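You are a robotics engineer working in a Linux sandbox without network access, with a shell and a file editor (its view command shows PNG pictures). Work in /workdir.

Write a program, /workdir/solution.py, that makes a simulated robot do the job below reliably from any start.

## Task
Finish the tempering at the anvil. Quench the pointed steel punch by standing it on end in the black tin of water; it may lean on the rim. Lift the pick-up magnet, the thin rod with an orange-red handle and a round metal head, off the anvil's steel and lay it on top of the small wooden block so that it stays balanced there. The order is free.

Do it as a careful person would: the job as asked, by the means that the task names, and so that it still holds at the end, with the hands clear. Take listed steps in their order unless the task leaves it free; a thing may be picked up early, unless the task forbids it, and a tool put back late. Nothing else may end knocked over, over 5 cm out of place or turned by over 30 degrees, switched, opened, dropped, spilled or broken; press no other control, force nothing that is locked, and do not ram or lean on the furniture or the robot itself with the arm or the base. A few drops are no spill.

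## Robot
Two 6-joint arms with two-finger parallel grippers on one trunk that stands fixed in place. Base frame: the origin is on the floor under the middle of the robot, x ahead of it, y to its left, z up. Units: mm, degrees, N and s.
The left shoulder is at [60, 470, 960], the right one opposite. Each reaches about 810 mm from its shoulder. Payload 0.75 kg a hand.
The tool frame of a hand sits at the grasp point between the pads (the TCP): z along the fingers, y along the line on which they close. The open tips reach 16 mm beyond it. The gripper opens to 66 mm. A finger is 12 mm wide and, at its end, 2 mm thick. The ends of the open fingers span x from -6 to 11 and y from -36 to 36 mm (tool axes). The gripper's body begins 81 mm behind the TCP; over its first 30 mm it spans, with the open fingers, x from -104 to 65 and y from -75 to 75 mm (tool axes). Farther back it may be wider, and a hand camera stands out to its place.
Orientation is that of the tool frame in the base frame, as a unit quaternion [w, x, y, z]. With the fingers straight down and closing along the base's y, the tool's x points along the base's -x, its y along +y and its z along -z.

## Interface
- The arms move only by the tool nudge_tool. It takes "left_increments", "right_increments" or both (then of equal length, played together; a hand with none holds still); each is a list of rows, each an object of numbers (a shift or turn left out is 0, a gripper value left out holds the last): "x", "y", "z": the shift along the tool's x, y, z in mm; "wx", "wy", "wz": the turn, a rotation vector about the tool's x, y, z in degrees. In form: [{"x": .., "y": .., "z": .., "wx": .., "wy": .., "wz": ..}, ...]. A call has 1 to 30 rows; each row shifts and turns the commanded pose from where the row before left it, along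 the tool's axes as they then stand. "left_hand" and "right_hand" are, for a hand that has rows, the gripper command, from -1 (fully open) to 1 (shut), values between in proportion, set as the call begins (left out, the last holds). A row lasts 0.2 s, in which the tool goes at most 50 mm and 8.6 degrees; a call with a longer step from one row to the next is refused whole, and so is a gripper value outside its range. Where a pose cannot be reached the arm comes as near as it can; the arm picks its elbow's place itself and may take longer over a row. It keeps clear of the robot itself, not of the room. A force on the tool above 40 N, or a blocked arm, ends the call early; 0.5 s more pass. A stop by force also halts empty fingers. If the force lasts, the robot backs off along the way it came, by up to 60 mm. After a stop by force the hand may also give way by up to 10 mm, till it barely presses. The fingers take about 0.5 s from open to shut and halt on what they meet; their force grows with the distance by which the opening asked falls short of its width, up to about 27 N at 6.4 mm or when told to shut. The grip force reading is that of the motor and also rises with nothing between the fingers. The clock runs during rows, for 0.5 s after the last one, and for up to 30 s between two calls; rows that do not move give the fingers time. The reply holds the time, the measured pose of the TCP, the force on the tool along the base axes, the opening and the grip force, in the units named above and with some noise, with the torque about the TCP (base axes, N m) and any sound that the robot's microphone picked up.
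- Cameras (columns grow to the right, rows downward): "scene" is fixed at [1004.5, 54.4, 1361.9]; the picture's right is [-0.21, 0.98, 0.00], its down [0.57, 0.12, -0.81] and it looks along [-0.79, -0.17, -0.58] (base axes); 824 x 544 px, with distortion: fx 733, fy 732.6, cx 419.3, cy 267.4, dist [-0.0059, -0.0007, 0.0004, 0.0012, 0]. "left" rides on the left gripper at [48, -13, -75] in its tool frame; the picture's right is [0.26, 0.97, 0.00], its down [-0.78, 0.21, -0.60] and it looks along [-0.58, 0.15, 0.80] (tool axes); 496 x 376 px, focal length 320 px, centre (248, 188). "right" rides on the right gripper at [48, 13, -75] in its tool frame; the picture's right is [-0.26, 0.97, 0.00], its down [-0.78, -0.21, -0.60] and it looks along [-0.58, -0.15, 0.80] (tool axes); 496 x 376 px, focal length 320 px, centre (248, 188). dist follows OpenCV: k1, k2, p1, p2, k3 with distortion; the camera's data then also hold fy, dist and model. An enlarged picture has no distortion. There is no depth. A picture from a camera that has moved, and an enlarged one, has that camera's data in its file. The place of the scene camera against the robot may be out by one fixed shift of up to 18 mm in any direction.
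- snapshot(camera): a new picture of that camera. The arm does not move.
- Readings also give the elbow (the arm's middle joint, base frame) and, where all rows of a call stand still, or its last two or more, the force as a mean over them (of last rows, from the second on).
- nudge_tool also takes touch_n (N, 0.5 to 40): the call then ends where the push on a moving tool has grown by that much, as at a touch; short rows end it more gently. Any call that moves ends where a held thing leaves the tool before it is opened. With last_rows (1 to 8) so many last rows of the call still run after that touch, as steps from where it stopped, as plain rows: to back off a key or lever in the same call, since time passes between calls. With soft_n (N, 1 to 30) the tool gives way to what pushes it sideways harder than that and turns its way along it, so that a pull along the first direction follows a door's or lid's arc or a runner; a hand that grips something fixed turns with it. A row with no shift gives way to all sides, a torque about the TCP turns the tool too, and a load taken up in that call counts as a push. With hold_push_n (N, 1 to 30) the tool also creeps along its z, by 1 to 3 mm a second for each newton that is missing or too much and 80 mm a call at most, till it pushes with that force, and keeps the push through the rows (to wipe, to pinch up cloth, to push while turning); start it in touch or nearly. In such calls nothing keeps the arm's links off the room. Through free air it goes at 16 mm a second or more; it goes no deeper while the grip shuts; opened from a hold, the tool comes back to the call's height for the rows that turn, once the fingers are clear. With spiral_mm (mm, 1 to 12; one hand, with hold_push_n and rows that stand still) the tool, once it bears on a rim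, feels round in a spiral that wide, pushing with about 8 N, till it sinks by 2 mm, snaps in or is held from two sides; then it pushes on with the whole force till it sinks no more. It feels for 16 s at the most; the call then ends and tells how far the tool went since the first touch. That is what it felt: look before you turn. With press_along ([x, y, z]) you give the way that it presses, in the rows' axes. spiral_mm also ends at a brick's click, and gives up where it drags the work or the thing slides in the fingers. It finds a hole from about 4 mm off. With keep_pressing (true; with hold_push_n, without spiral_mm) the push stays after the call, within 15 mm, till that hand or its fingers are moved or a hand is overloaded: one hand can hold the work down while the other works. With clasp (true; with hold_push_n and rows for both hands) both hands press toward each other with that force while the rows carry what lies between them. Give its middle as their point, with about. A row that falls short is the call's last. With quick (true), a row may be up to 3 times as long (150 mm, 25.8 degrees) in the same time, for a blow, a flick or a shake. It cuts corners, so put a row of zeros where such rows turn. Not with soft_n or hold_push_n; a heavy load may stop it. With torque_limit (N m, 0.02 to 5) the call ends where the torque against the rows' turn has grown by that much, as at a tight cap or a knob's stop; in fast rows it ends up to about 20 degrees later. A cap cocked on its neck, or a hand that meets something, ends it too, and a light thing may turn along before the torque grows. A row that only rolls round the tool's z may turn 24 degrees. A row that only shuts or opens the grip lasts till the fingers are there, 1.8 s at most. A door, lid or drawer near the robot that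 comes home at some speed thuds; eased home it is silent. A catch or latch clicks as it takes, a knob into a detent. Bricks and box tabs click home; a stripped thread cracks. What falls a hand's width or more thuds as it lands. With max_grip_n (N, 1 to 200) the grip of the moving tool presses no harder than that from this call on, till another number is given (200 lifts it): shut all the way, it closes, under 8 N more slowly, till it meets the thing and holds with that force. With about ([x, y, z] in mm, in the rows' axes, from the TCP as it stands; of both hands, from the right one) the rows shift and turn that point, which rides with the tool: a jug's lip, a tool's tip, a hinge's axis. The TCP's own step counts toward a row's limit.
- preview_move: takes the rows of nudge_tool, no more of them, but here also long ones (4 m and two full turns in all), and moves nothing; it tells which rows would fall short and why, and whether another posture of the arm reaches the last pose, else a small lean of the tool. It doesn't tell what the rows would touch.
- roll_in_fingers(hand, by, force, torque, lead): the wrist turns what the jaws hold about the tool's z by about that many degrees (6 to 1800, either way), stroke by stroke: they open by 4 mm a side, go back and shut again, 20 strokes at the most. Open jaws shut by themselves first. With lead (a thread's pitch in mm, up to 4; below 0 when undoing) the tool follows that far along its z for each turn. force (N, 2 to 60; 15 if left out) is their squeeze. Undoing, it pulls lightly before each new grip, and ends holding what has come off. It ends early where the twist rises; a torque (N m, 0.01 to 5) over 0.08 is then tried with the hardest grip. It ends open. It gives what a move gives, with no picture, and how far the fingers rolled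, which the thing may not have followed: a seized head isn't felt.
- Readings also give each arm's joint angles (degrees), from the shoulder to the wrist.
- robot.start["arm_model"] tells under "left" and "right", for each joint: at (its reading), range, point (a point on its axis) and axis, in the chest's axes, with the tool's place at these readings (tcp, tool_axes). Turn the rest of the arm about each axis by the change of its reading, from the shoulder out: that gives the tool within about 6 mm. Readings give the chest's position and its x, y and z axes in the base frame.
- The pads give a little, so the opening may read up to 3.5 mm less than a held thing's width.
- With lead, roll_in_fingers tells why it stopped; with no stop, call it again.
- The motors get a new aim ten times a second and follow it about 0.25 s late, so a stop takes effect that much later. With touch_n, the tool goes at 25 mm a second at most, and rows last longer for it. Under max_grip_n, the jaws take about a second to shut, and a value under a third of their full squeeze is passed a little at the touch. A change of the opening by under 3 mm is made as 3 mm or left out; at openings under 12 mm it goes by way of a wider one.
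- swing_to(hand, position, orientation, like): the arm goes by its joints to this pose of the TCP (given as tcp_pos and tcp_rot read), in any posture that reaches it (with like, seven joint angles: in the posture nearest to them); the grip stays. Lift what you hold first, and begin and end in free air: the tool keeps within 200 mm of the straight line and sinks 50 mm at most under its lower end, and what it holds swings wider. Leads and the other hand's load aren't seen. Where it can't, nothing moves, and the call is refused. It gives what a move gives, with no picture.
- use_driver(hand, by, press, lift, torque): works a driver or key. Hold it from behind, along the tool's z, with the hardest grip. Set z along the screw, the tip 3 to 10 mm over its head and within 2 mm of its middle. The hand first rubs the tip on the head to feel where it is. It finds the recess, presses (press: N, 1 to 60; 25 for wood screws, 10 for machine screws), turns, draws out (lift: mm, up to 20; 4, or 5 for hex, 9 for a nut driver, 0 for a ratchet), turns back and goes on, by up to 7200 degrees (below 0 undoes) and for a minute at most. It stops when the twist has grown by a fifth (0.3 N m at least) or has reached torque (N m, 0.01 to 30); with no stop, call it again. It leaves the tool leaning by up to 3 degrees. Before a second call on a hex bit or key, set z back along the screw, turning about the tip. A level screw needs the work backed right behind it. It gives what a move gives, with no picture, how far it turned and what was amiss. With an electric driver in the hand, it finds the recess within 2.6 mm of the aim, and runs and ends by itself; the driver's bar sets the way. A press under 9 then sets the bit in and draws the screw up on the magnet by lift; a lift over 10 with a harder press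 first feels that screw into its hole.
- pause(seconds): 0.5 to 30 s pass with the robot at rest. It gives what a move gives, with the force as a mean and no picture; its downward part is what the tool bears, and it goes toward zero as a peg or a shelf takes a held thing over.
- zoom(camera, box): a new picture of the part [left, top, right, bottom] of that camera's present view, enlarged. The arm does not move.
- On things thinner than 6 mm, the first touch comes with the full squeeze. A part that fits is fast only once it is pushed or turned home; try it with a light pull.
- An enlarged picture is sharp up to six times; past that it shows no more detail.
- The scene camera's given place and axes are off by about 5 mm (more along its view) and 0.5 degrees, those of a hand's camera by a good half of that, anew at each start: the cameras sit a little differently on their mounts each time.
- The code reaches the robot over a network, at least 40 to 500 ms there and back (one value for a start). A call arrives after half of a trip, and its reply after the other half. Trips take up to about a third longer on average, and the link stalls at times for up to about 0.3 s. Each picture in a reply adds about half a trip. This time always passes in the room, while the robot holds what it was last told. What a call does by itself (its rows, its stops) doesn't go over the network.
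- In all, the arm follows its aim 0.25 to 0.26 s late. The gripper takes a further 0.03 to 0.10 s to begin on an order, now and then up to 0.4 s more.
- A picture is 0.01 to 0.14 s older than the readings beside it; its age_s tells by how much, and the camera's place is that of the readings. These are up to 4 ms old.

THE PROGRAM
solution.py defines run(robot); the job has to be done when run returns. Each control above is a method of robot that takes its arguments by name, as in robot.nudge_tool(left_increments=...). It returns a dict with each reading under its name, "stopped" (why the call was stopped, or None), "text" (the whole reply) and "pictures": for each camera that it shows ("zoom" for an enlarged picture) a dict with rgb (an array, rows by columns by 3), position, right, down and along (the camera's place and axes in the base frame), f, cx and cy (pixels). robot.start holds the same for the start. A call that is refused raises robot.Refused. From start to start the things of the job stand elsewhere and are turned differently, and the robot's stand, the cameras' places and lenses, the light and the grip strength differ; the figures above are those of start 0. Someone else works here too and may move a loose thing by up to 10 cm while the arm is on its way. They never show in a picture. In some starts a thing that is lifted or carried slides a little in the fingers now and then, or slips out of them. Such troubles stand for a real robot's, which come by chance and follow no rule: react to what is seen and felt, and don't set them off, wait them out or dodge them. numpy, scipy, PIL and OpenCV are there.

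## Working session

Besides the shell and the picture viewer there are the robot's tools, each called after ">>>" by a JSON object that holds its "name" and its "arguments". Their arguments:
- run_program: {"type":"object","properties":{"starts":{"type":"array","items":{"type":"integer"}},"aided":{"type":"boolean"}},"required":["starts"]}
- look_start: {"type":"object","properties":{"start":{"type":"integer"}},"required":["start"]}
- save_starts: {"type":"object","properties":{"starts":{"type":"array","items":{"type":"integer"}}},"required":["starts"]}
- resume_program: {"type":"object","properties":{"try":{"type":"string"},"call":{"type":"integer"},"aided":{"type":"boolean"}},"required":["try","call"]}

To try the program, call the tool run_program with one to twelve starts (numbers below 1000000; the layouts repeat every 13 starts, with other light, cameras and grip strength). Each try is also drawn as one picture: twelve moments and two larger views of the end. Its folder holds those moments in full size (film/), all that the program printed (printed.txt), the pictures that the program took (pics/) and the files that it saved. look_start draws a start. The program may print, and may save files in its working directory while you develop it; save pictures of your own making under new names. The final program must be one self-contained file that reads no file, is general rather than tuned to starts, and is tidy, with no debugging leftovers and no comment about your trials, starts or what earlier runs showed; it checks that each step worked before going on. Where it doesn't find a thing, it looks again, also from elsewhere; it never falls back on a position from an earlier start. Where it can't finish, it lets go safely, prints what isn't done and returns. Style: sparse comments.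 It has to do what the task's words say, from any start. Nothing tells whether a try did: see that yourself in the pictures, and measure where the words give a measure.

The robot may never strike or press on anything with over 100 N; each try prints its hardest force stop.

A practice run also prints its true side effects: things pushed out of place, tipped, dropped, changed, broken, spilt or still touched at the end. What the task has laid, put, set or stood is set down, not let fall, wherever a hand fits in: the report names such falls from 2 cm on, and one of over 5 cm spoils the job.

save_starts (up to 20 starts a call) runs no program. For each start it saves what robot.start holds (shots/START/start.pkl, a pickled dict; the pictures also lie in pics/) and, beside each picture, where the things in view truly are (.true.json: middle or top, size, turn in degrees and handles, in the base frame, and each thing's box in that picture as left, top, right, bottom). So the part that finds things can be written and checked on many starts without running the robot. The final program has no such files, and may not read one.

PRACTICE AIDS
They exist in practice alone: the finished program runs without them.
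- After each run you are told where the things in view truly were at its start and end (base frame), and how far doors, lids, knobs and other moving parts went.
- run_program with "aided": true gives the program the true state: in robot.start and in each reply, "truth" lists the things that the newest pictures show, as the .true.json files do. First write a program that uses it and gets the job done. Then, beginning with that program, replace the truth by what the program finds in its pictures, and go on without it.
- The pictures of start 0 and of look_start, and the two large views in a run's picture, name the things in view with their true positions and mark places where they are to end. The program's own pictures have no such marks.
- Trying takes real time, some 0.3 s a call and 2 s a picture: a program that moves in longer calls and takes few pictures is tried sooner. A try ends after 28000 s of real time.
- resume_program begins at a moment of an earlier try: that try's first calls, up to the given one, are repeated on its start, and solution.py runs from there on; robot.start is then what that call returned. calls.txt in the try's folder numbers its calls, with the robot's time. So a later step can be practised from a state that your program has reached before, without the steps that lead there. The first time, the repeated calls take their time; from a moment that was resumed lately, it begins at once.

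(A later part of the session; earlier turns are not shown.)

```bash
cd /workdir && ls && wc -l src/*.py && cat src/f_job.py
```

```text
build.sh
clean.py
d.sh
e.py
ed.py
kin.py
last.sh
old
ov.py
pics
runs
sheet.py
shots
solution.py
src
start0
study.py
t_fine.py
t_finger.py
t_fit.py
t_joint.py
t_map.py
t_model.py
t_plan.py
t_pose.py
t_q.py
t_search.py
t_shape.py
t_tau.py
u.py
v
x_exp.py
xlib.py
  189 src/a_base.py
  225 src/b_view.py
  182 src/c_belief.py
  138 src/d_arm.py
  199 src/e_plan.py
  354 src/f_job.py
   72 src/z_dev.py
 1359 total


PARKED = {"left": np.array([-10.0, -15, 100, 0, 90, 0]), "right": np.array([10.0, -15, 100, 0, 90, 0])}
WITHIN_REACH = (330, 700, -430, 350)
WIDTH = {"magnet": (9.0, 19.0), "punch": (14.0, 26.0)}
TIP_HEIGHT = {"magnet": -1.0, "punch": 2.5}
FITS = {"magnet": 0.42, "block": 0.45, "tin": 0.42, "punch": 0.45}
IN_TIN, IN_HAND = [2, 8, 8, 0, 6, 6], [3, 0.3, 1.5, 0, 2.5, 0.5]
ZOOM_SCALE = 2.0
TRIES = 14


def key_points(name, pose):
    if name in LENGTH:
        return carry(pose, grid(np.linspace(0, LENGTH[name], 6), (0,), (0,)))
    if name == "tin":
        return pose[1] + lathe([(0, 30), (TIN_HEIGHT, 30)], 4, 2)
    return carry(pose, grid((-27, 27), (-30, 30), (0, BLOCK[2])))


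def apart(name, a, b):
    """How far a thing's ends or corners go between two poses."""
    gaps = length(key_points(name, a)[:, None] - key_points(name, b))
    return (gaps.diagonal() if name in LENGTH else gaps.min(1)).max()


class Lookout:
    """Keeps the estimate up to date from pictures."""

    def __init__(self, robot):
        self.robot, self.belief = robot, Belief()
        self.arms = {side: Arm(self, side) for side in SHOULDER}
        self.first = {camera: View(camera, picture) for camera, picture in robot.start["pictures"].items()}
        self.mount = {side: chain(inverse(self.arms[side].tool), self.first[side].given) for side in SHOULDER}
        self.seen, self.handled, self.footprints = set(), set(), []
        self.point_lead = 0.0

    @property
    def planner(self):
        return Planner(self.belief, self.footprints)

    def picture(self, camera, points):
        """A new picture; the scene camera's is enlarged round these points."""
        if camera == "scene":
            scene = self.first[camera]
            pixels, scale = scene.project(points, self.belief.camera(scene)), scene.scale(points).mean()
            share = max(scale / ZOOM_SCALE, *((np.ptp(pixels, axis=0) + 100 * scale) / scene.size))
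            if share < 0.9:
                half = scene.size * share / 2
                centre = np.clip((pixels.min(0) + pixels.max(0)) / 2, half, scene.size - half)
                box = [int(v) for v in (*(centre - half), *(centre + half))]
                return View(camera, self.robot.zoom(camera=camera, box=box)["pictures"]["zoom"])
        return View(camera, self.robot.snapshot(camera=camera)["pictures"][camera])

    def area(self):
        """Where things may be: within reach and, once that is known, about the anvil."""
        if not self.footprints:
            return WITHIN_REACH
        x, y, _ = np.vstack(self.footprints).T
        return x.max() - 170, x.min() + 170, max(y.min() - 150, WITHIN_REACH[2]), y.max() + 150

    def candidates(self, view, name, area):
        """The likeliest distinct poses of a thing in a picture, each with what bears it."""
        belief, others = self.belief, self.belief.poses(name)
        side = belief.where.get(name)
        if side in SHOULDER:
            found = [(*hit, side) for hit in view.search_hand(name, belief.pose(name), belief.tool(side))]
        else:
            found = [(*hit, "anvil") for hit in view.search(name, others, belief.level(), area)]
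            if name == "magnet" and "block" in others:
                block = others.pop("block")[1]
                found += [(*hit, "block") for hit in view.search(name, others, block[2] + BLOCK[2], square(block, 45))]
            if name == "punch" and "tin" in others and name in self.handled:
                found += [(*hit, "tin") for hit in view.search_tin(others["tin"])]
        chosen = []
        for score, pose, where in sorted(found, key=lambda hit: -hit[0]):
            if score < 0.3 or len(chosen) == 4:
                break
            if not any(w == where and apart(name, p, pose) < 30 for p, w in chosen):
                chosen.append((pose, where))
        return [(pose, where) for pose, where in chosen if where not in ("anvil", "block")
                or view.in_sight(carry(pose, view.outline(name, pose)[0]), belief.poses(name)).mean() > 0.55]

    def find(self, view, name, to_beat, area):
        """Search a picture for a thing, and adopt its new place if that fits better than the old one."""
        self.belief.settle(view)
        best = None
        for pose, where in self.candidates(view, name, area):
            trial = copy.deepcopy(self.belief)
            spread = IN_HAND if where in SHOULDER else IN_TIN if where == "tin" else flat_spread(name, 50, 10)
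            trial.put(name, pose, where, spread)
            trial, fit = trial.fitted(view, [name], align=False)
            if fit.get(name, 0) > to_beat:
                best, to_beat = trial, fit[name]
        if best and name == "punch" and name in self.belief.where:
            old, new = self.belief.pose(name), best.pose(name)
            stayed = length(middle_of(name, old) - middle_of(name, new)) < 20
            self.point_lead *= stayed * old[0][:, 0] @ new[0][:, 0]
        self.belief = best or self.belief
        return bool(best)

    def weigh_ends(self, view):
        """Add up, over the pictures, which end of the lying punch looks more like its point."""
        turn, place = self.belief.pose("punch")
        trials = []
        for pose in ((turn, place), (turn @ about("z", 180), place + LENGTH["punch"] * turn[:, 0])):
            trial = copy.deepcopy(self.belief)
            trial.put("punch", pose, "anvil", flat_spread("punch", 5, 3))
            trials.append(trial.fitted(view, ["punch"], align=False))
        if all(fit for _, fit in trials):
            self.point_lead += trials[0][1]["punch"] - trials[1][1]["punch"]
        if self.point_lead < 0:
            self.belief, self.point_lead = trials[1][0], -self.point_lead

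    def take_in(self, view, *doubted):
        """Draw the estimate to a picture; gives the things that it bears out."""
        before = self.belief
        for name, where in before.where.items():
            before.loosen(name, IN_HAND if where in SHOULDER else flat_spread(name, 0.7, 0.5))
        before.settle(view)
        self.belief, fits = before.fitted(view, list(before.where))
        good = [name for name in fits if fits[name] > FITS[name]]
        if len(good) < len(fits):
            self.belief = before.fitted(view, good)[0]
        for name in SHAPES:
            if name in good and name in doubted:
                self.find(view, name, fits[name] + 0.05, square(middle_of(name, self.belief.pose(name)), 70))
            elif name not in good and (name in fits or name not in self.seen):
                if self.find(view, name, FITS[name] + 0.05, self.area()):
                    good.append(name)
                elif fits.get(name, 1) < 0.7 * FITS[name]:
                    self.seen.discard(name)
        if "punch" in good and self.belief.where["punch"] == "anvil":
            self.weigh_ends(view)
        self.seen.update(good)
        return good

    def places_of(self, names):
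        """Points at which to look for these things: their own, or else all over the anvil."""
        if all(name in self.belief.where for name in names):
            return np.vstack([key_points(name, self.belief.pose(name)) for name in names])
        area = self.area()
        return grid(np.linspace(*area[:2], 5)[1:-1], np.linspace(*area[2:], 9)[1:-1], (self.belief.level(),))

    def look(self, camera, *names):
        """One picture of these things from where that camera is."""
        return self.take_in(self.picture(camera, self.places_of(names)), *names)

    def look_round(self, side, names, tried):
        """Take a hand to where it sees these things well, and look."""
        first = self.first[side]
        tool = self.planner.vantage(side, self.places_of(names), self.mount[side],
                                    lambda local: first.shows(first.project(local, (np.eye(3), np.zeros(3)))), tried)
        tried.append(tool)
        self.arms[side].follow(self.planner.route(side, tool, 40), 35)
        if self.arms[side].opening < FULL_OPENING - 3:
            self.arms[side].jaws(FULL_OPENING)
        return self.look(side, *names)

    def park(self, side):
        if not self.belief.held_by(side) and np.abs(self.arms[side].joints - PARKED[side]).max() > 12:
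            self.arms[side].follow(self.planner.route(side, tool_at(side, PARKED[side]), 40), 35)

    def locate(self, *names):
        """Look, from ever new places, until these things are seen."""
        tried = []
        for camera in ("scene", "right", "left") * 2 + ("scene",):
            missing = [name for name in names if name not in self.seen]
            if not missing:
                return
            try:
                for side in SHOULDER:
                    if side != camera:
                        self.park(side)
                if camera == "scene":
                    self.look(camera, *missing)
                elif not self.belief.held_by(camera):
                    self.look_round(camera, missing, tried)
            except Trouble as trouble:
                print(trouble)
        missing = [name for name in names if name not in self.seen]
        if missing:
            raise Trouble(f"the {' and the '.join(missing)} can't be found")

    def check(self, side, name, planned):
        """Make sure that all is as it was planned on; tells whether the thing was seen."""
        held = self.belief.held_by(side)
        names = {name, held} - {None}
        good = self.look(side, *names) + self.look("scene", *names)
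        if name not in good and name in self.seen:
            good += self.look_round(OTHER[side], names, [])
        for thing, pose in planned.items():
            now = self.belief.pose(thing)
            if thing == held:
                now = chain(inverse(self.belief.tool(side)), now)
            if apart(thing, pose, now) > (12 if thing in names else 20):
                raise Trouble(f"the {thing} has moved")
        return name in good


class Job(Lookout):
    def descend(self, arm, goal, height):
        """Come down to this height over a pose, through what should be free air."""
        if arm.sink(goal, height, 4):
            raise Trouble(f"the {arm.side} hand met something on its way down")

    def take(self, name):
        planned = self.belief.poses()
        self.footprints += [key_points(thing, pose)[1:-1] if thing in LENGTH else key_points(thing, pose)
                            for thing, pose in planned.items() if self.belief.where[thing] == "anvil"]
        side, goal = self.planner.choose_grip(name)
        arm, grasp = self.arms[side], chain(inverse(planned[name]), goal)
        self.park(OTHER[side])
        arm.follow(self.planner.route(side, shifted(goal, 85 * UP), 35), 30)
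        arm.jaws(TAKING[name] + 12)
        seen = self.check(side, name, planned)
        self.descend(arm, chain(self.belief.pose(name), grasp), 32)
        if not (self.check(side, name, planned) or seen):
            self.seen.discard(name)
            raise Trouble(f"the {name} isn't under the hand")
        arm.jaws(TAKING[name])
        pose = self.belief.pose(name)
        goal = chain(pose, grasp)
        tips = carry(goal, np.vstack(hand_parts(side, TAKING[name])[:2]))[:, 2].min()
        goal = shifted(goal, (pose[1][2] - RISE[name] + 1 - tips) * UP)
        self.descend(arm, goal, 20)
        if arm.sink(goal, TIP_HEIGHT[name]) and arm.tool[1][2] > goal[1][2] + 5:
            raise Trouble(f"the fingers met something above the {name}")
        arm.ease()
        arm.jaws(0)
        if arm.opening > WIDTH[name][1]:
            # A fingertip may be caught on an edge of what bears the rod.
            arm.jaws(TAKING[name])
            arm.rise(3.5, 5)
            arm.jaws(0)
        if not WIDTH[name][0] < arm.opening < WIDTH[name][1]:
            self.seen.discard(name)
            arm.jaws(TAKING[name])
            raise Trouble(f"the fingers missed the {name}")
        # The pads square the rod to themselves and centre it.
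        turn, place = chain(inverse(arm.tool), self.belief.pose(name))
        along = unit(turn[:, 0] * [1, 0, 1])
        across = np.sign(turn[1, 1]) * np.array([0.0, 1.0, 0.0])
        pose = chain(arm.tool, (np.column_stack([along, across, np.cross(along, across)]), place * [1, 0, 1]))
        self.belief.put(name, pose, side, IN_HAND)
        self.handled.add(name)
        arm.rise(HOVER["anvil"] - 10, 6)

    def still_held(self, name):
        if self.arms[self.belief.where[name]].opening < WIDTH[name][0]:
            raise Trouble(f"the {name} slipped out of the fingers")

    def leave(self, name, anywhere=False):
        side = self.belief.where[name]
        arm, planned = self.arms[side], self.belief.poses()
        planned[name] = chain(inverse(arm.tool), planned[name])
        self.still_held(name)
        where, pose = self.planner.choose_place(name, anywhere)

        def goal():
            shift = self.belief.pose(where)[1] - planned[where][1] if where in planned else 0
            return chain(shifted(pose, shift), chain(inverse(self.belief.pose(name)), arm.tool))

        def check():
            self.still_held(name)
            if not self.check(side, where if where in planned else name, planned) and where in planned:
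                self.seen.discard(where)
                raise Trouble(f"the {where} isn't under the {name}")

        arm.follow(self.planner.route(side, shifted(goal(), HOVER[where] * UP)), 15)
        check()
        self.descend(arm, goal(), 18)
        self.still_held(name)
        touched = arm.sink(goal(), -8)
        arm.ease()
        check()
        if not touched or arm.tool[1][2] > goal()[1][2] + 9:
            raise Trouble(f"the {name} didn't come to rest on the {where}")
        pose = self.belief.pose(name)
        arm.jaws(LEAVING[name], 6)
        if where == "tin":
            self.belief.put(name, pose, where, IN_TIN)
        else:
            level = self.belief.level() + BLOCK[2] * (where == "block")
            pose = resting(name, *middle_of(name, pose)[:2], bearing(pose[0][:, 0]), level)
            self.belief.put(name, pose, where, flat_spread(name, 3, 2))
        self.seen.discard(name)
        arm.rise(70, 7)
        self.look(side, name)
        self.look("scene", name)

    def recover(self):
        """Lift the hands clear, and doubt what one of them has lost."""
        for side, arm in self.arms.items():
            name = self.belief.held_by(side)
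            if name and arm.opening < WIDTH[name][0]:
                self.belief.forget(name)
                self.seen.discard(name)
            if arm.tool[1][2] < self.belief.level() + 80:
                arm.rise(40, 8)

    def attempt(self, action, *arguments):
        for action, arguments in ((action, arguments), (self.recover, ())):
            try:
                return action(*arguments)
            except (Trouble, self.robot.Refused) as trouble:
                print(trouble)

    def in_hand(self, name):
        return self.belief.where.get(name) in SHOULDER

    def done(self, name):
        return self.belief.where.get(name) == GOAL[name] and name in self.seen

    def step(self, name):
        """Bring a rod one move nearer to its place."""
        if not self.in_hand(name):
            self.locate(*SHAPES)
            if self.done(name):
                return
            self.take(name)
        self.locate(GOAL[name])
        self.leave(name)

    def survey(self):
        for side in SHOULDER:
            self.park(side)
        self.look("scene", *SHAPES)
        for name in GOAL:
            self.look("scene", name)

    def work(self):
        for side in SHOULDER:
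            self.belief = self.belief.fitted(self.first[side], [side])[0]
        self.take_in(self.first["scene"])
        self.attempt(self.survey)
        tries = collections.Counter()
        while todo := [name for name in GOAL if not self.done(name) and tries[name] < TRIES]:
            name = min(todo, key=lambda name: (not self.in_hand(name), tries[name] // 6))
            tries[name] += 1
            self.attempt(self.step, name)
            for _ in range(3):
                if tries[name] == TRIES and self.in_hand(name):
                    self.attempt(self.leave, name, True)
            if all(map(self.done, GOAL)):
                self.attempt(self.survey)
        for side in SHOULDER:
            self.attempt(self.park, side)
        for name in GOAL:
            print(f"The {name} is {'' if self.done(name) else 'NOT '}in its place.")


def run(robot):
    Job(robot).work()
```

```bash
cd /workdir && cat src/a_base.py src/e_plan.py
```

```text
"""Lay the pick-up magnet on the block and stand the punch, point down, in the tin.

Units are mm, degrees, N and s. A pose is a pair (rotation matrix, position); most
functions also take whole arrays of them.
"""
import collections
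import copy
import itertools

import cv2
import numpy as np
from scipy.spatial.transform import Rotation

UP = np.array([0.0, 0.0, 1.0])


class Trouble(Exception):
    """A step went otherwise than planned."""


def length(v):
    return np.linalg.norm(v, axis=-1)


def unit(v):
    return v / (length(v)[..., None] + 1e-12)


def spin(vector):
    angle = np.radians(length(vector))[..., None, None]
    k = np.cross(np.eye(3), unit(np.asarray(vector, float))[..., None, :])
    return np.eye(3) + np.sin(angle) * k + (1 - np.cos(angle)) * (k @ k)


def spin_of(matrix):
    return Rotation.from_matrix(matrix).as_rotvec(degrees=True)


def about(axis, angle):
    return spin(np.multiply.outer(angle, np.eye(3)["xyz".index(axis)]))


def bearing(v):
    return np.degrees(np.arctan2(v[..., 1], v[..., 0]))


def chain(a, b):
    return a[0] @ b[0], a[1] + (a[0] @ b[1][..., None])[..., 0]


def inverse(pose):
    back = np.swapaxes(pose[0], -1, -2)
    return back, -(back @ pose[1][..., None])[..., 0]


def carry(pose, points):
    return points @ np.swapaxes(pose[0], -1, -2) + pose[1][..., None, :]


def shifted(pose, shift):
    place = pose[1] + shift
    return np.broadcast_to(pose[0], place.shape + (3,)), place


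def part_of(poses, index):
    return poses[0][index], poses[1][index]


def grid(*spans):
    return np.array(list(itertools.product(*spans)), float).reshape(-1, len(spans))


def square(centre, half):
    return centre[0] - half, centre[0] + half, centre[1] - half, centre[1] + half


def lathe(profile, sides=24, axis=0):
    """Corners of a turned body, from (place along the axis, distance of its flats)."""
    angle = (np.arange(sides) + 0.5) * 2 * np.pi / sides
    ring = np.column_stack([0 * angle, np.cos(angle), np.sin(angle)]) / np.cos(np.pi / sides)
    return np.roll(np.vstack([ring * r + [s, 0, 0] for s, r in profile]), axis, axis=1)


# The things, as convex parts. A rod lies along its x, from its blunt end; tin and block stand on z = 0.
ANVIL_HEIGHT = 720.0
LENGTH = {"magnet": 168.0, "punch": 116.0}
RISE = {"magnet": 7.8, "punch": 11.0, "tin": 0.0, "block": 0.0}
MIDDLE = {"magnet": np.array([98.0, 0, 0]), "punch": np.array([54.0, 0, 0]),
          "tin": np.zeros(3), "block": np.zeros(3)}
TIN_RADIUS, TIN_HEIGHT, TIN_FLOOR, RIM_RADIUS, BEAD = 41.5, 88.3, 3.0, 41.0, 1.5
BLOCK = np.array([55.0, 62.0, 60.0])
SHAPES = {
    "magnet": [lathe([(0, 3), (3, 5.8), (7, 7.2), (15, 7.5), (120, 6.5), (121, 6)], 16),
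               lathe([(124, 3.5), (143, 3.5)], 12),
               lathe([(151, 4.5), (155, 8.3), (168, 8.3)], 16)],
    "block": [np.vstack([grid(*[(-h, h) for h in BLOCK / 2 - 1 + k]) for k in np.eye(3)]) + UP * BLOCK[2] / 2],
    "tin": [lathe([(0, TIN_RADIUS), (TIN_HEIGHT, TIN_RADIUS)], 36, 2)],
    "punch": [np.vstack([lathe([(0, 5.2), (1.5, 6.3), (10, 8.0), (20, 9.8), (28, 11), (73, 11), (82, 10.4)], 8),
                         lathe([(90, 9.5), (98, 8.1), (105, 6.3), (111, 3.5), (116, 0.2)], 16)])],
}


def resting(name, x, y, heading, level):
    """Pose of a thing that rests on a top at this level, with its middle at x, y."""
    turn = about("z", heading)
    middle = np.stack(np.broadcast_arrays(x, y, level + RISE[name]), -1)
    return turn, middle - turn @ MIDDLE[name]


def middle_of(name, pose):
    return pose[1] + pose[0] @ MIDDLE[name]


def distance_to(name, pose, points):
    """How far points lie outside a thing. The tin is hollow near its rim."""
    x, y, z = np.moveaxis((points - pose[1]) @ pose[0], -1, 0)
    if name == "block":
        out = np.abs(np.stack([x, y, z - BLOCK[2] / 2], -1)) - BLOCK / 2
        return length(np.maximum(out, 0)) + np.minimum(out.max(-1), 0)
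    if name == "tin":
        radial = np.hypot(x, y) - RIM_RADIUS
        wall = np.hypot(radial, np.maximum(z - TIN_HEIGHT, 0)) - BEAD
        return np.minimum(wall, np.maximum(radial, z - 0.6 * TIN_HEIGHT))
    beyond = x - np.clip(x, RISE[name] / 2, LENGTH[name] - RISE[name] / 2)
    return np.sqrt(beyond ** 2 + y ** 2 + z ** 2) - RISE[name]


# The arms: base, shoulder, elbow and three joints of the wrist.
SHOULDER = {"left": np.array([60.0, 470.0, 960.0]), "right": np.array([60.0, -470.0, 960.0])}
OTHER = {"left": "right", "right": "left"}
UPPER_ARM, FOREARM, HAND = np.array([59.5, 0.0, 300.0]), 300.0, 200.0
FULL_OPENING = 66.0
FINGER_EDGE = np.array([(14.2, 13.6, -14), (7.9, 0.55, 16.9), (-2.3, 0.35, 16.3), (-12.5, 3.0, -14)])


def links(side, joints):
    """Elbow, wrist and tool pose at these joint angles."""
    q = np.moveaxis(joints, -1, 0)
    upper = about("z", q[0]) @ about("y", q[1])
    fore = upper @ about("y", q[2])
    turn = fore @ about("z", q[3]) @ about("y", q[4]) @ about("z", q[5])
    elbow = SHOULDER[side] + upper @ UPPER_ARM
    wrist = elbow + FOREARM * fore[..., 2]
    return elbow, wrist, (turn, wrist + HAND * turn[..., 2])


def tool_at(side, joints):
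    return links(side, joints)[2]


def joints_for(side, tool):
    """Joint angles for a tool pose; out of reach the elbow comes out straight."""
    wrist = tool[1] - HAND * tool[0][..., 2] - SHOULDER[side]
    upper, crank = length(UPPER_ARM), np.arctan2(UPPER_ARM[0], UPPER_ARM[2])
    bend = np.arccos(np.clip((length(wrist) ** 2 - upper ** 2 - FOREARM ** 2) / (2 * upper * FOREARM), -1, 1))
    lift = (np.arctan2(length(wrist[..., :2]), wrist[..., 2])
            - np.arctan2(FOREARM * np.sin(bend), upper + FOREARM * np.cos(bend)))
    m = about("y", -np.degrees(lift + bend)) @ about("z", -bearing(wrist)) @ tool[0]
    return np.degrees(np.stack([np.radians(bearing(wrist)), lift - crank, bend + crank,
                                np.arctan2(m[..., 1, 2], m[..., 0, 2]), np.arccos(np.clip(m[..., 2, 2], -1, 1)),
                                np.arctan2(m[..., 2, 1], -m[..., 2, 0])], -1))


def leeway(joints):
    """Degrees left to the nearest joint limit or awkward posture."""
    low, high = np.array([-110, -40, 42, -125, 10, -170]), np.array([110, 69, 150, 125, 122, 170])
    return np.minimum(joints - low, high - joints).min(-1)


def hand_parts(side, opening):
    """Convex parts of a hand in its tool frame: fingers, rail, cameras and wrist."""
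    slices = ((16, -2, 7, 0, 2), (5, -6, 11, 1, 7), (-5, -10, 13, 2, 12), (-15, -14, 15, 3, 17),
              (-24, -18, 18, 4, 21), (-32, -22, 20, 5, 25), (-48, -29, 29, 7, 27), (-64, -24, 24, 7, 27),
              (-80, -20, 20, 7, 27))
    parts = [np.vstack([grid((x0, x1), (s * (opening / 2 + y0), s * (opening / 2 + y1)), (z,))
                        for z, x0, x1, y0, y1 in slices]) for s in (-1, 1)]
    lens = 13 if side == "right" else -13
    return parts + [grid((-20, 20), np.linspace(-75, 75, 7), (-104, -80)),
                    grid((30, 65), (lens - 10, lens + 10), (-93, -74)),
                    grid((-108, -85, -62), (-25, 0, 25), (-135, -95)),
                    grid((-37, 30), (-30, 30), np.linspace(-230, -100, 5))]


def arm_parts(side, joints, opening):
    """Convex parts of a whole arm in the base frame."""
    elbow, wrist, tool = links(side, joints)
    cube = grid(*[(-36, 36)] * 3)
    beams = [(np.linspace(a, b, 6)[:, None] + cube).reshape(-1, 3) for a, b in ((SHOULDER[side], elbow), (elbow, wrist))]
    return [carry(tool, part) for part in hand_parts(side, opening)] + beams


GOAL = {"magnet": "block", "punch": "tin"}
HOVER = {"anvil": 40.0, "block": 30.0, "tin": 108.0}
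TAKING = {"magnet": 32.0, "punch": 40.0}
ROLL = {"magnet": 15, "punch": 20}
LEAVING = {"magnet": 28.0, "punch": 33.0}
Places = collections.namedtuple("Places", "where poses costs")


class Planner:
    """Chooses grips, resting places, viewpoints and routes among the things as they are believed to be."""

    def __init__(self, belief, footprints):
        self.belief, self.footprints = belief, footprints

    def clearance(self, points, *but):
        """Least distance of these points from the things and from the robot's trunk."""
        room = np.maximum(points[..., 0] - 190, points[..., 2] - 860)
        for name, pose in self.belief.poses(*but).items():
            if self.belief.where[name] not in SHOULDER:
                # Nothing may pass under the magnet's overhanging ends.
                floor = [-np.inf, -np.inf, pose[1][2] if name == "magnet" else -np.inf]
                room = np.minimum(room, distance_to(name, pose, np.maximum(points, floor)))
        return room.min(-1)

    def clear_of_other_arm(self, side, points):
        elbow, wrist, tool = links(OTHER[side], self.belief.joints[OTHER[side]])
        balls = np.vstack([np.linspace(elbow, wrist, 4), carry(tool, grid((-20,), (0,), (-110, -50)))])
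        return length(points[..., None, :] - balls).min((-1, -2)) - 110

    def table(self, side, name, places, grips, taking=False, coming_from=None):
        """Cost of each place (rows) with each grip (columns): for poor reach, little room and long turns."""
        tools = chain(part_of(places.poses, np.s_[:, None]), inverse(grips))
        joints, above = (joints_for(side, shifted(tools, height * UP)) - self.belief.value(side)
                         for height in (0, HOVER[places.where]))
        spare = np.minimum(leeway(joints), leeway(above) + 2)
        cost = np.where(spare > 0, (np.maximum(7 - spare, 0) / 4) ** 2, np.inf) + places.costs[:, None]
        if coming_from is not None:
            cost += (np.abs(joints - coming_from).max(-1) / 200) ** 2
        hand = np.vstack(hand_parts(side, (TAKING if taking else LEAVING)[name]))
        on_block = places.where == "block"
        reached = np.isfinite(cost)
        tools, room = part_of(tools, reached), []
        for some in np.array_split(np.arange(reached.sum()), reached.sum() // 2000 + 1):
            points = carry(part_of(tools, some), hand)
            height = points[:, hand[:, 2] < -30, 2].min(-1) - self.belief.level() - on_block * BLOCK[2]
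            room.append(np.minimum(self.clearance(points, name, "block" if on_block else name), height + 4))
        room = np.concatenate(room)
        cost[reached] += np.where(room > 2, (np.maximum(16 - room, 0) / 6) ** 2, np.inf)
        return cost

    @staticmethod
    def grips(name):
        """Poses of a rod in the tool frame, with their costs."""
        spots = {"magnet": (40, 55, 70, 85, 100, 113), "punch": (25, 31, 40, 54, 66)}[name]
        along, pitch, flip = grid(spots, range(-42, 49, 6), (0, 180)).T
        turn = about("y", 180 - pitch) @ about("z", flip)
        lowest = (grid((-4.5, 4.5), (0,), (16,)) @ np.swapaxes(turn, 1, 2))[..., 2].min(1)
        depth = (1.0 - lowest - RISE[name]) / np.cos(np.radians(pitch))
        place = np.outer(along, [1, 0, 0]) - 2.5 * turn[..., 0] - depth[:, None] * turn[..., 2]
        cost = ((along - MIDDLE[name][0]) / {"magnet": 50, "punch": 35}[name]) ** 2 + (pitch / 70) ** 2
        return inverse((turn, place)), cost

    @staticmethod
    def rolled(places, rolls):
        """Every place of a lying rod with every roll of the hand about it."""
        index, roll = grid(range(len(places.costs)), rolls).T
        turn, place = part_of(places.poses, index.astype(int))
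        costs = places.costs[index.astype(int)] + (roll / 20) ** 2
        return Places(places.where, (turn @ about("x", roll), place), costs)

    def goals(self, name):
        """Places in which a rod may be left for good."""
        if name == "punch":
            heading, lean, off = grid(range(0, 360, 10), (5, 11, 17), (-7, 0, 7)).T
            turn = about("z", heading) @ about("y", 90 - lean)
            tip = self.belief.pose("tin")[1] + off[:, None] * about("z", heading)[..., 0] + TIN_FLOOR * UP
            costs = ((off + 4) / 20) ** 2 + ((lean - 9) / 20) ** 2
            return Places("tin", (turn, tip - LENGTH[name] * turn[..., 0]), costs)
        x, y, level = self.belief.pose("block")[1] + BLOCK[2] * UP
        heading = np.arange(0, 360, 10.0)
        poses = resting(name, x + 0 * heading, y, heading, level)
        rod = carry(poses, grid(np.linspace(0, LENGTH[name], 12), (0,), (0,)))
        room = self.clearance(rod - BLOCK[2] * UP, name, "block")
        costs = np.where(self.clearance(rod, name, "block") > 20, (np.maximum(120 - room, 0) / 80) ** 2, np.inf)
        return self.rolled(Places("block", poses, costs), (-16, -8, 0, 8, 16))

    def stopovers(self, name):
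        """Places well within the anvil's known top at which a rod may wait for a better grip."""
        corners = cv2.convexHull(np.vstack(self.footprints)[:, :2].astype(np.float32))[:, 0]
        spots = grid(*[np.arange(low, high, 5) for low, high in zip(corners.min(0), corners.max(0))])
        inset = np.array([cv2.pointPolygonTest(corners, tuple(spot), True) for spot in spots])
        bands = spots[:, np.ptp(corners, axis=0).argmax()] // 25
        best = np.array([np.argmax(inset - 1e4 * (bands != band)) for band in np.unique(bands)])
        index, heading = grid(best, range(0, 360, 15)).T
        index = index.astype(int)
        poses = resting(name, *spots[index].T, heading, self.belief.level())
        rod = carry(poses, grid(np.linspace(0, LENGTH[name], 10), (0,), (0,)))
        room = np.minimum(self.clearance(rod, name) - RISE[name], 1.5 * inset[index])
        return Places("anvil", poses, np.where(room > 12, (np.maximum(35 - room, 0) / 20) ** 2, np.inf))

    def useful_stopovers(self, name):
        """The stopovers from which the goal is best reached, with the cost of going on."""
        stops = self.stopovers(name)
        stops = Places("anvil", part_of(stops.poses, np.isfinite(stops.costs)), stops.costs[np.isfinite(stops.costs)])
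        grips, costs = self.grips(name)
        onward = np.full(len(stops.costs), np.inf)
        for side in SHOULDER:
            final = costs + self.table(side, name, self.goals(name), grips).min(0)
            good = np.argsort(final)[:10 if name == "punch" else 40]
            takes = self.table(side, name, self.rolled(stops, (-12, 0, 12)), part_of(grips, good), True)
            onward = np.minimum(onward, (takes + final[good]).reshape(len(onward), 3 * len(good)).min(1))
        good = np.argsort(onward)[:50]
        return self.rolled(Places("anvil", part_of(stops.poses, good), onward[good] + 1.0), (-16, -8, 0, 8, 16))

    def choose_grip(self, name):
        """The hand that is to take a rod, and its tool pose."""
        grips, costs = self.grips(name)
        here = Places(self.belief.where[name], part_of(self.belief.pose(name), None), np.zeros(1))
        takes, options = self.rolled(here, range(-ROLL[name], ROLL[name] + 1, 5)), [(np.inf,)]
        for destinations in (self.goals, self.useful_stopovers):
            places = destinations(name)
            for side in SHOULDER:
                cost = self.table(side, name, takes, grips, True) + costs
                good = np.argsort(cost.min(0))[:120]
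                tools = chain(part_of(takes.poses, cost.argmin(0)[good]), inverse(part_of(grips, good)))
                rest = self.table(side, name, places, part_of(grips, good), coming_from=joints_for(side, tools))
                cost = cost.min(0)[good] + rest.min(0, initial=np.inf)
                if np.isfinite(cost).any():
                    options.append((cost.min(), side, part_of(tools, cost.argmin())))
            if min(options, key=lambda option: option[0])[0] < 2:
                break
        if len(options) == 1:
            raise Trouble(f"no hand can take the {name} where it lies")
        return min(options, key=lambda option: option[0])[1:]

    def choose_place(self, name, anywhere=False):
        """What is to bear a held rod, and in which pose."""
        side = self.belief.where[name]
        grip = chain(inverse(self.belief.tool(side)), self.belief.pose(name))
        options = [(np.inf,)]
        for destinations in (self.stopovers,) if anywhere else (self.goals, self.useful_stopovers):
            places = destinations(name)
            cost = self.table(side, name, places, part_of(grip, None), coming_from=self.belief.joints[side])[:, 0]
            if np.isfinite(cost).any():
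                options.append((cost.min(), places.where, part_of(places.poses, cost.argmin())))
            if min(options)[0] < 3:
                break
        if len(options) == 1:
            raise Trouble(f"there is no place within reach for the {name}")
        return min(options)[1:]

    def vantage(self, side, points, mount, sees, tried):
        """Tool pose from which a hand's camera has a good view of these points, unlike those tried."""
        heading, pitch, flip, away = grid(range(0, 360, 20), (0, 15, 30, 45), (0, 180), (250, 320)).T
        turn = about("z", heading) @ about("y", 180 - pitch) @ about("z", flip)
        sight = turn @ unit(np.array([-0.36, 0, 0.93]))
        tools = turn, points.mean(0) - sight * away[:, None] - turn @ mount[1]
        joints = joints_for(side, tools)
        hand = carry(tools, np.vstack(hand_parts(side, FULL_OPENING)))
        room = np.minimum(self.clearance(hand), self.clear_of_other_arm(side, hand))
        cost = (4 * (1 - sees(carry(inverse(chain(tools, mount)), points)).mean(1)) + 3 * (1 + sight[:, 2])
                + away / 500 + np.abs(joints - self.belief.joints[side]).max(-1) / 250)
        cost += 2 * (self.clear_of_other_arm(side, np.linspace(tools[1], points.mean(0), 8, axis=1)) < -50)
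        for earlier in tried:
            cost += 2 * np.exp(-(length(tools[1] - earlier[1]) / 100) ** 2)
        cost[(leeway(joints) < 4) | (room < 30) | (hand[..., 2].min(1) < self.belief.level() + 110)] = np.inf
        if not np.isfinite(cost.min()):
            raise Trouble(f"the {side} hand has no view of that place")
        return part_of(tools, cost.argmin())

    def route(self, side, goal, margin=16.0):
        """Joint angles along a way to a tool pose, raised no more than is needed to clear everything."""
        start, held = self.belief.tool(side), self.belief.held_by(side)
        body = np.vstack(hand_parts(side, self.belief.opening[side]))
        if held:
            rod = lathe([(s, RISE[held]) for s in np.linspace(0, LENGTH[held], 10)], 4)
            body = np.vstack([body, carry(chain(inverse(start), self.belief.pose(held)), rod)])
        ends = joints_for(side, start), joints_for(side, goal)
        extent = max(length(goal[1] - start[1]), 2 * np.abs(ends[1] - ends[0]).max())
        share = np.linspace(0, 1, int(extent / 10) + 2)[:, None]
        turn, arc = tool_at(side, ends[0] + share * (ends[1] - ends[0]))
        line = start[1] + share * (goal[1] - start[1])
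        lifts = np.arange(0, 240, 6.0)
        for place in (line, arc) if held and joints_for(side, (turn, line))[:, 2].min() > 50 else (arc, line):
            points = carry((turn, place), body)
            room = np.stack([np.minimum(self.clearance(points + lift * UP),
                                        points[..., 2].min(1) + lift - self.belief.level()) for lift in lifts], 1)
            lift = lifts[np.argmax(np.minimum.accumulate(room[:, ::-1], 1)[:, ::-1] >= margin, 1)]
            lift = (lift - 1.5 * np.maximum(extent * np.abs(share - share.T) - 10, 0)).max(1)
            path = np.vstack([np.linspace(start[1], start[1] + lift[0] * UP, 6), place + lift[:, None] * UP,
                              np.linspace(goal[1] + lift[-1] * UP, goal[1], 6)])
            tools = np.concatenate([turn[[0] * 6], turn, turn[[-1] * 6]]), path
            joints = joints_for(side, tools)
            if (leeway(joints).min() > min(-12, leeway(ends[0]) - 2) and np.abs(np.diff(joints, axis=0)).max() < 30
                    and self.clear_of_other_arm(side, carry(tools, body)).min() > 0):
                return joints
        raise Trouble(f"there is no free way for the {side} hand")
```

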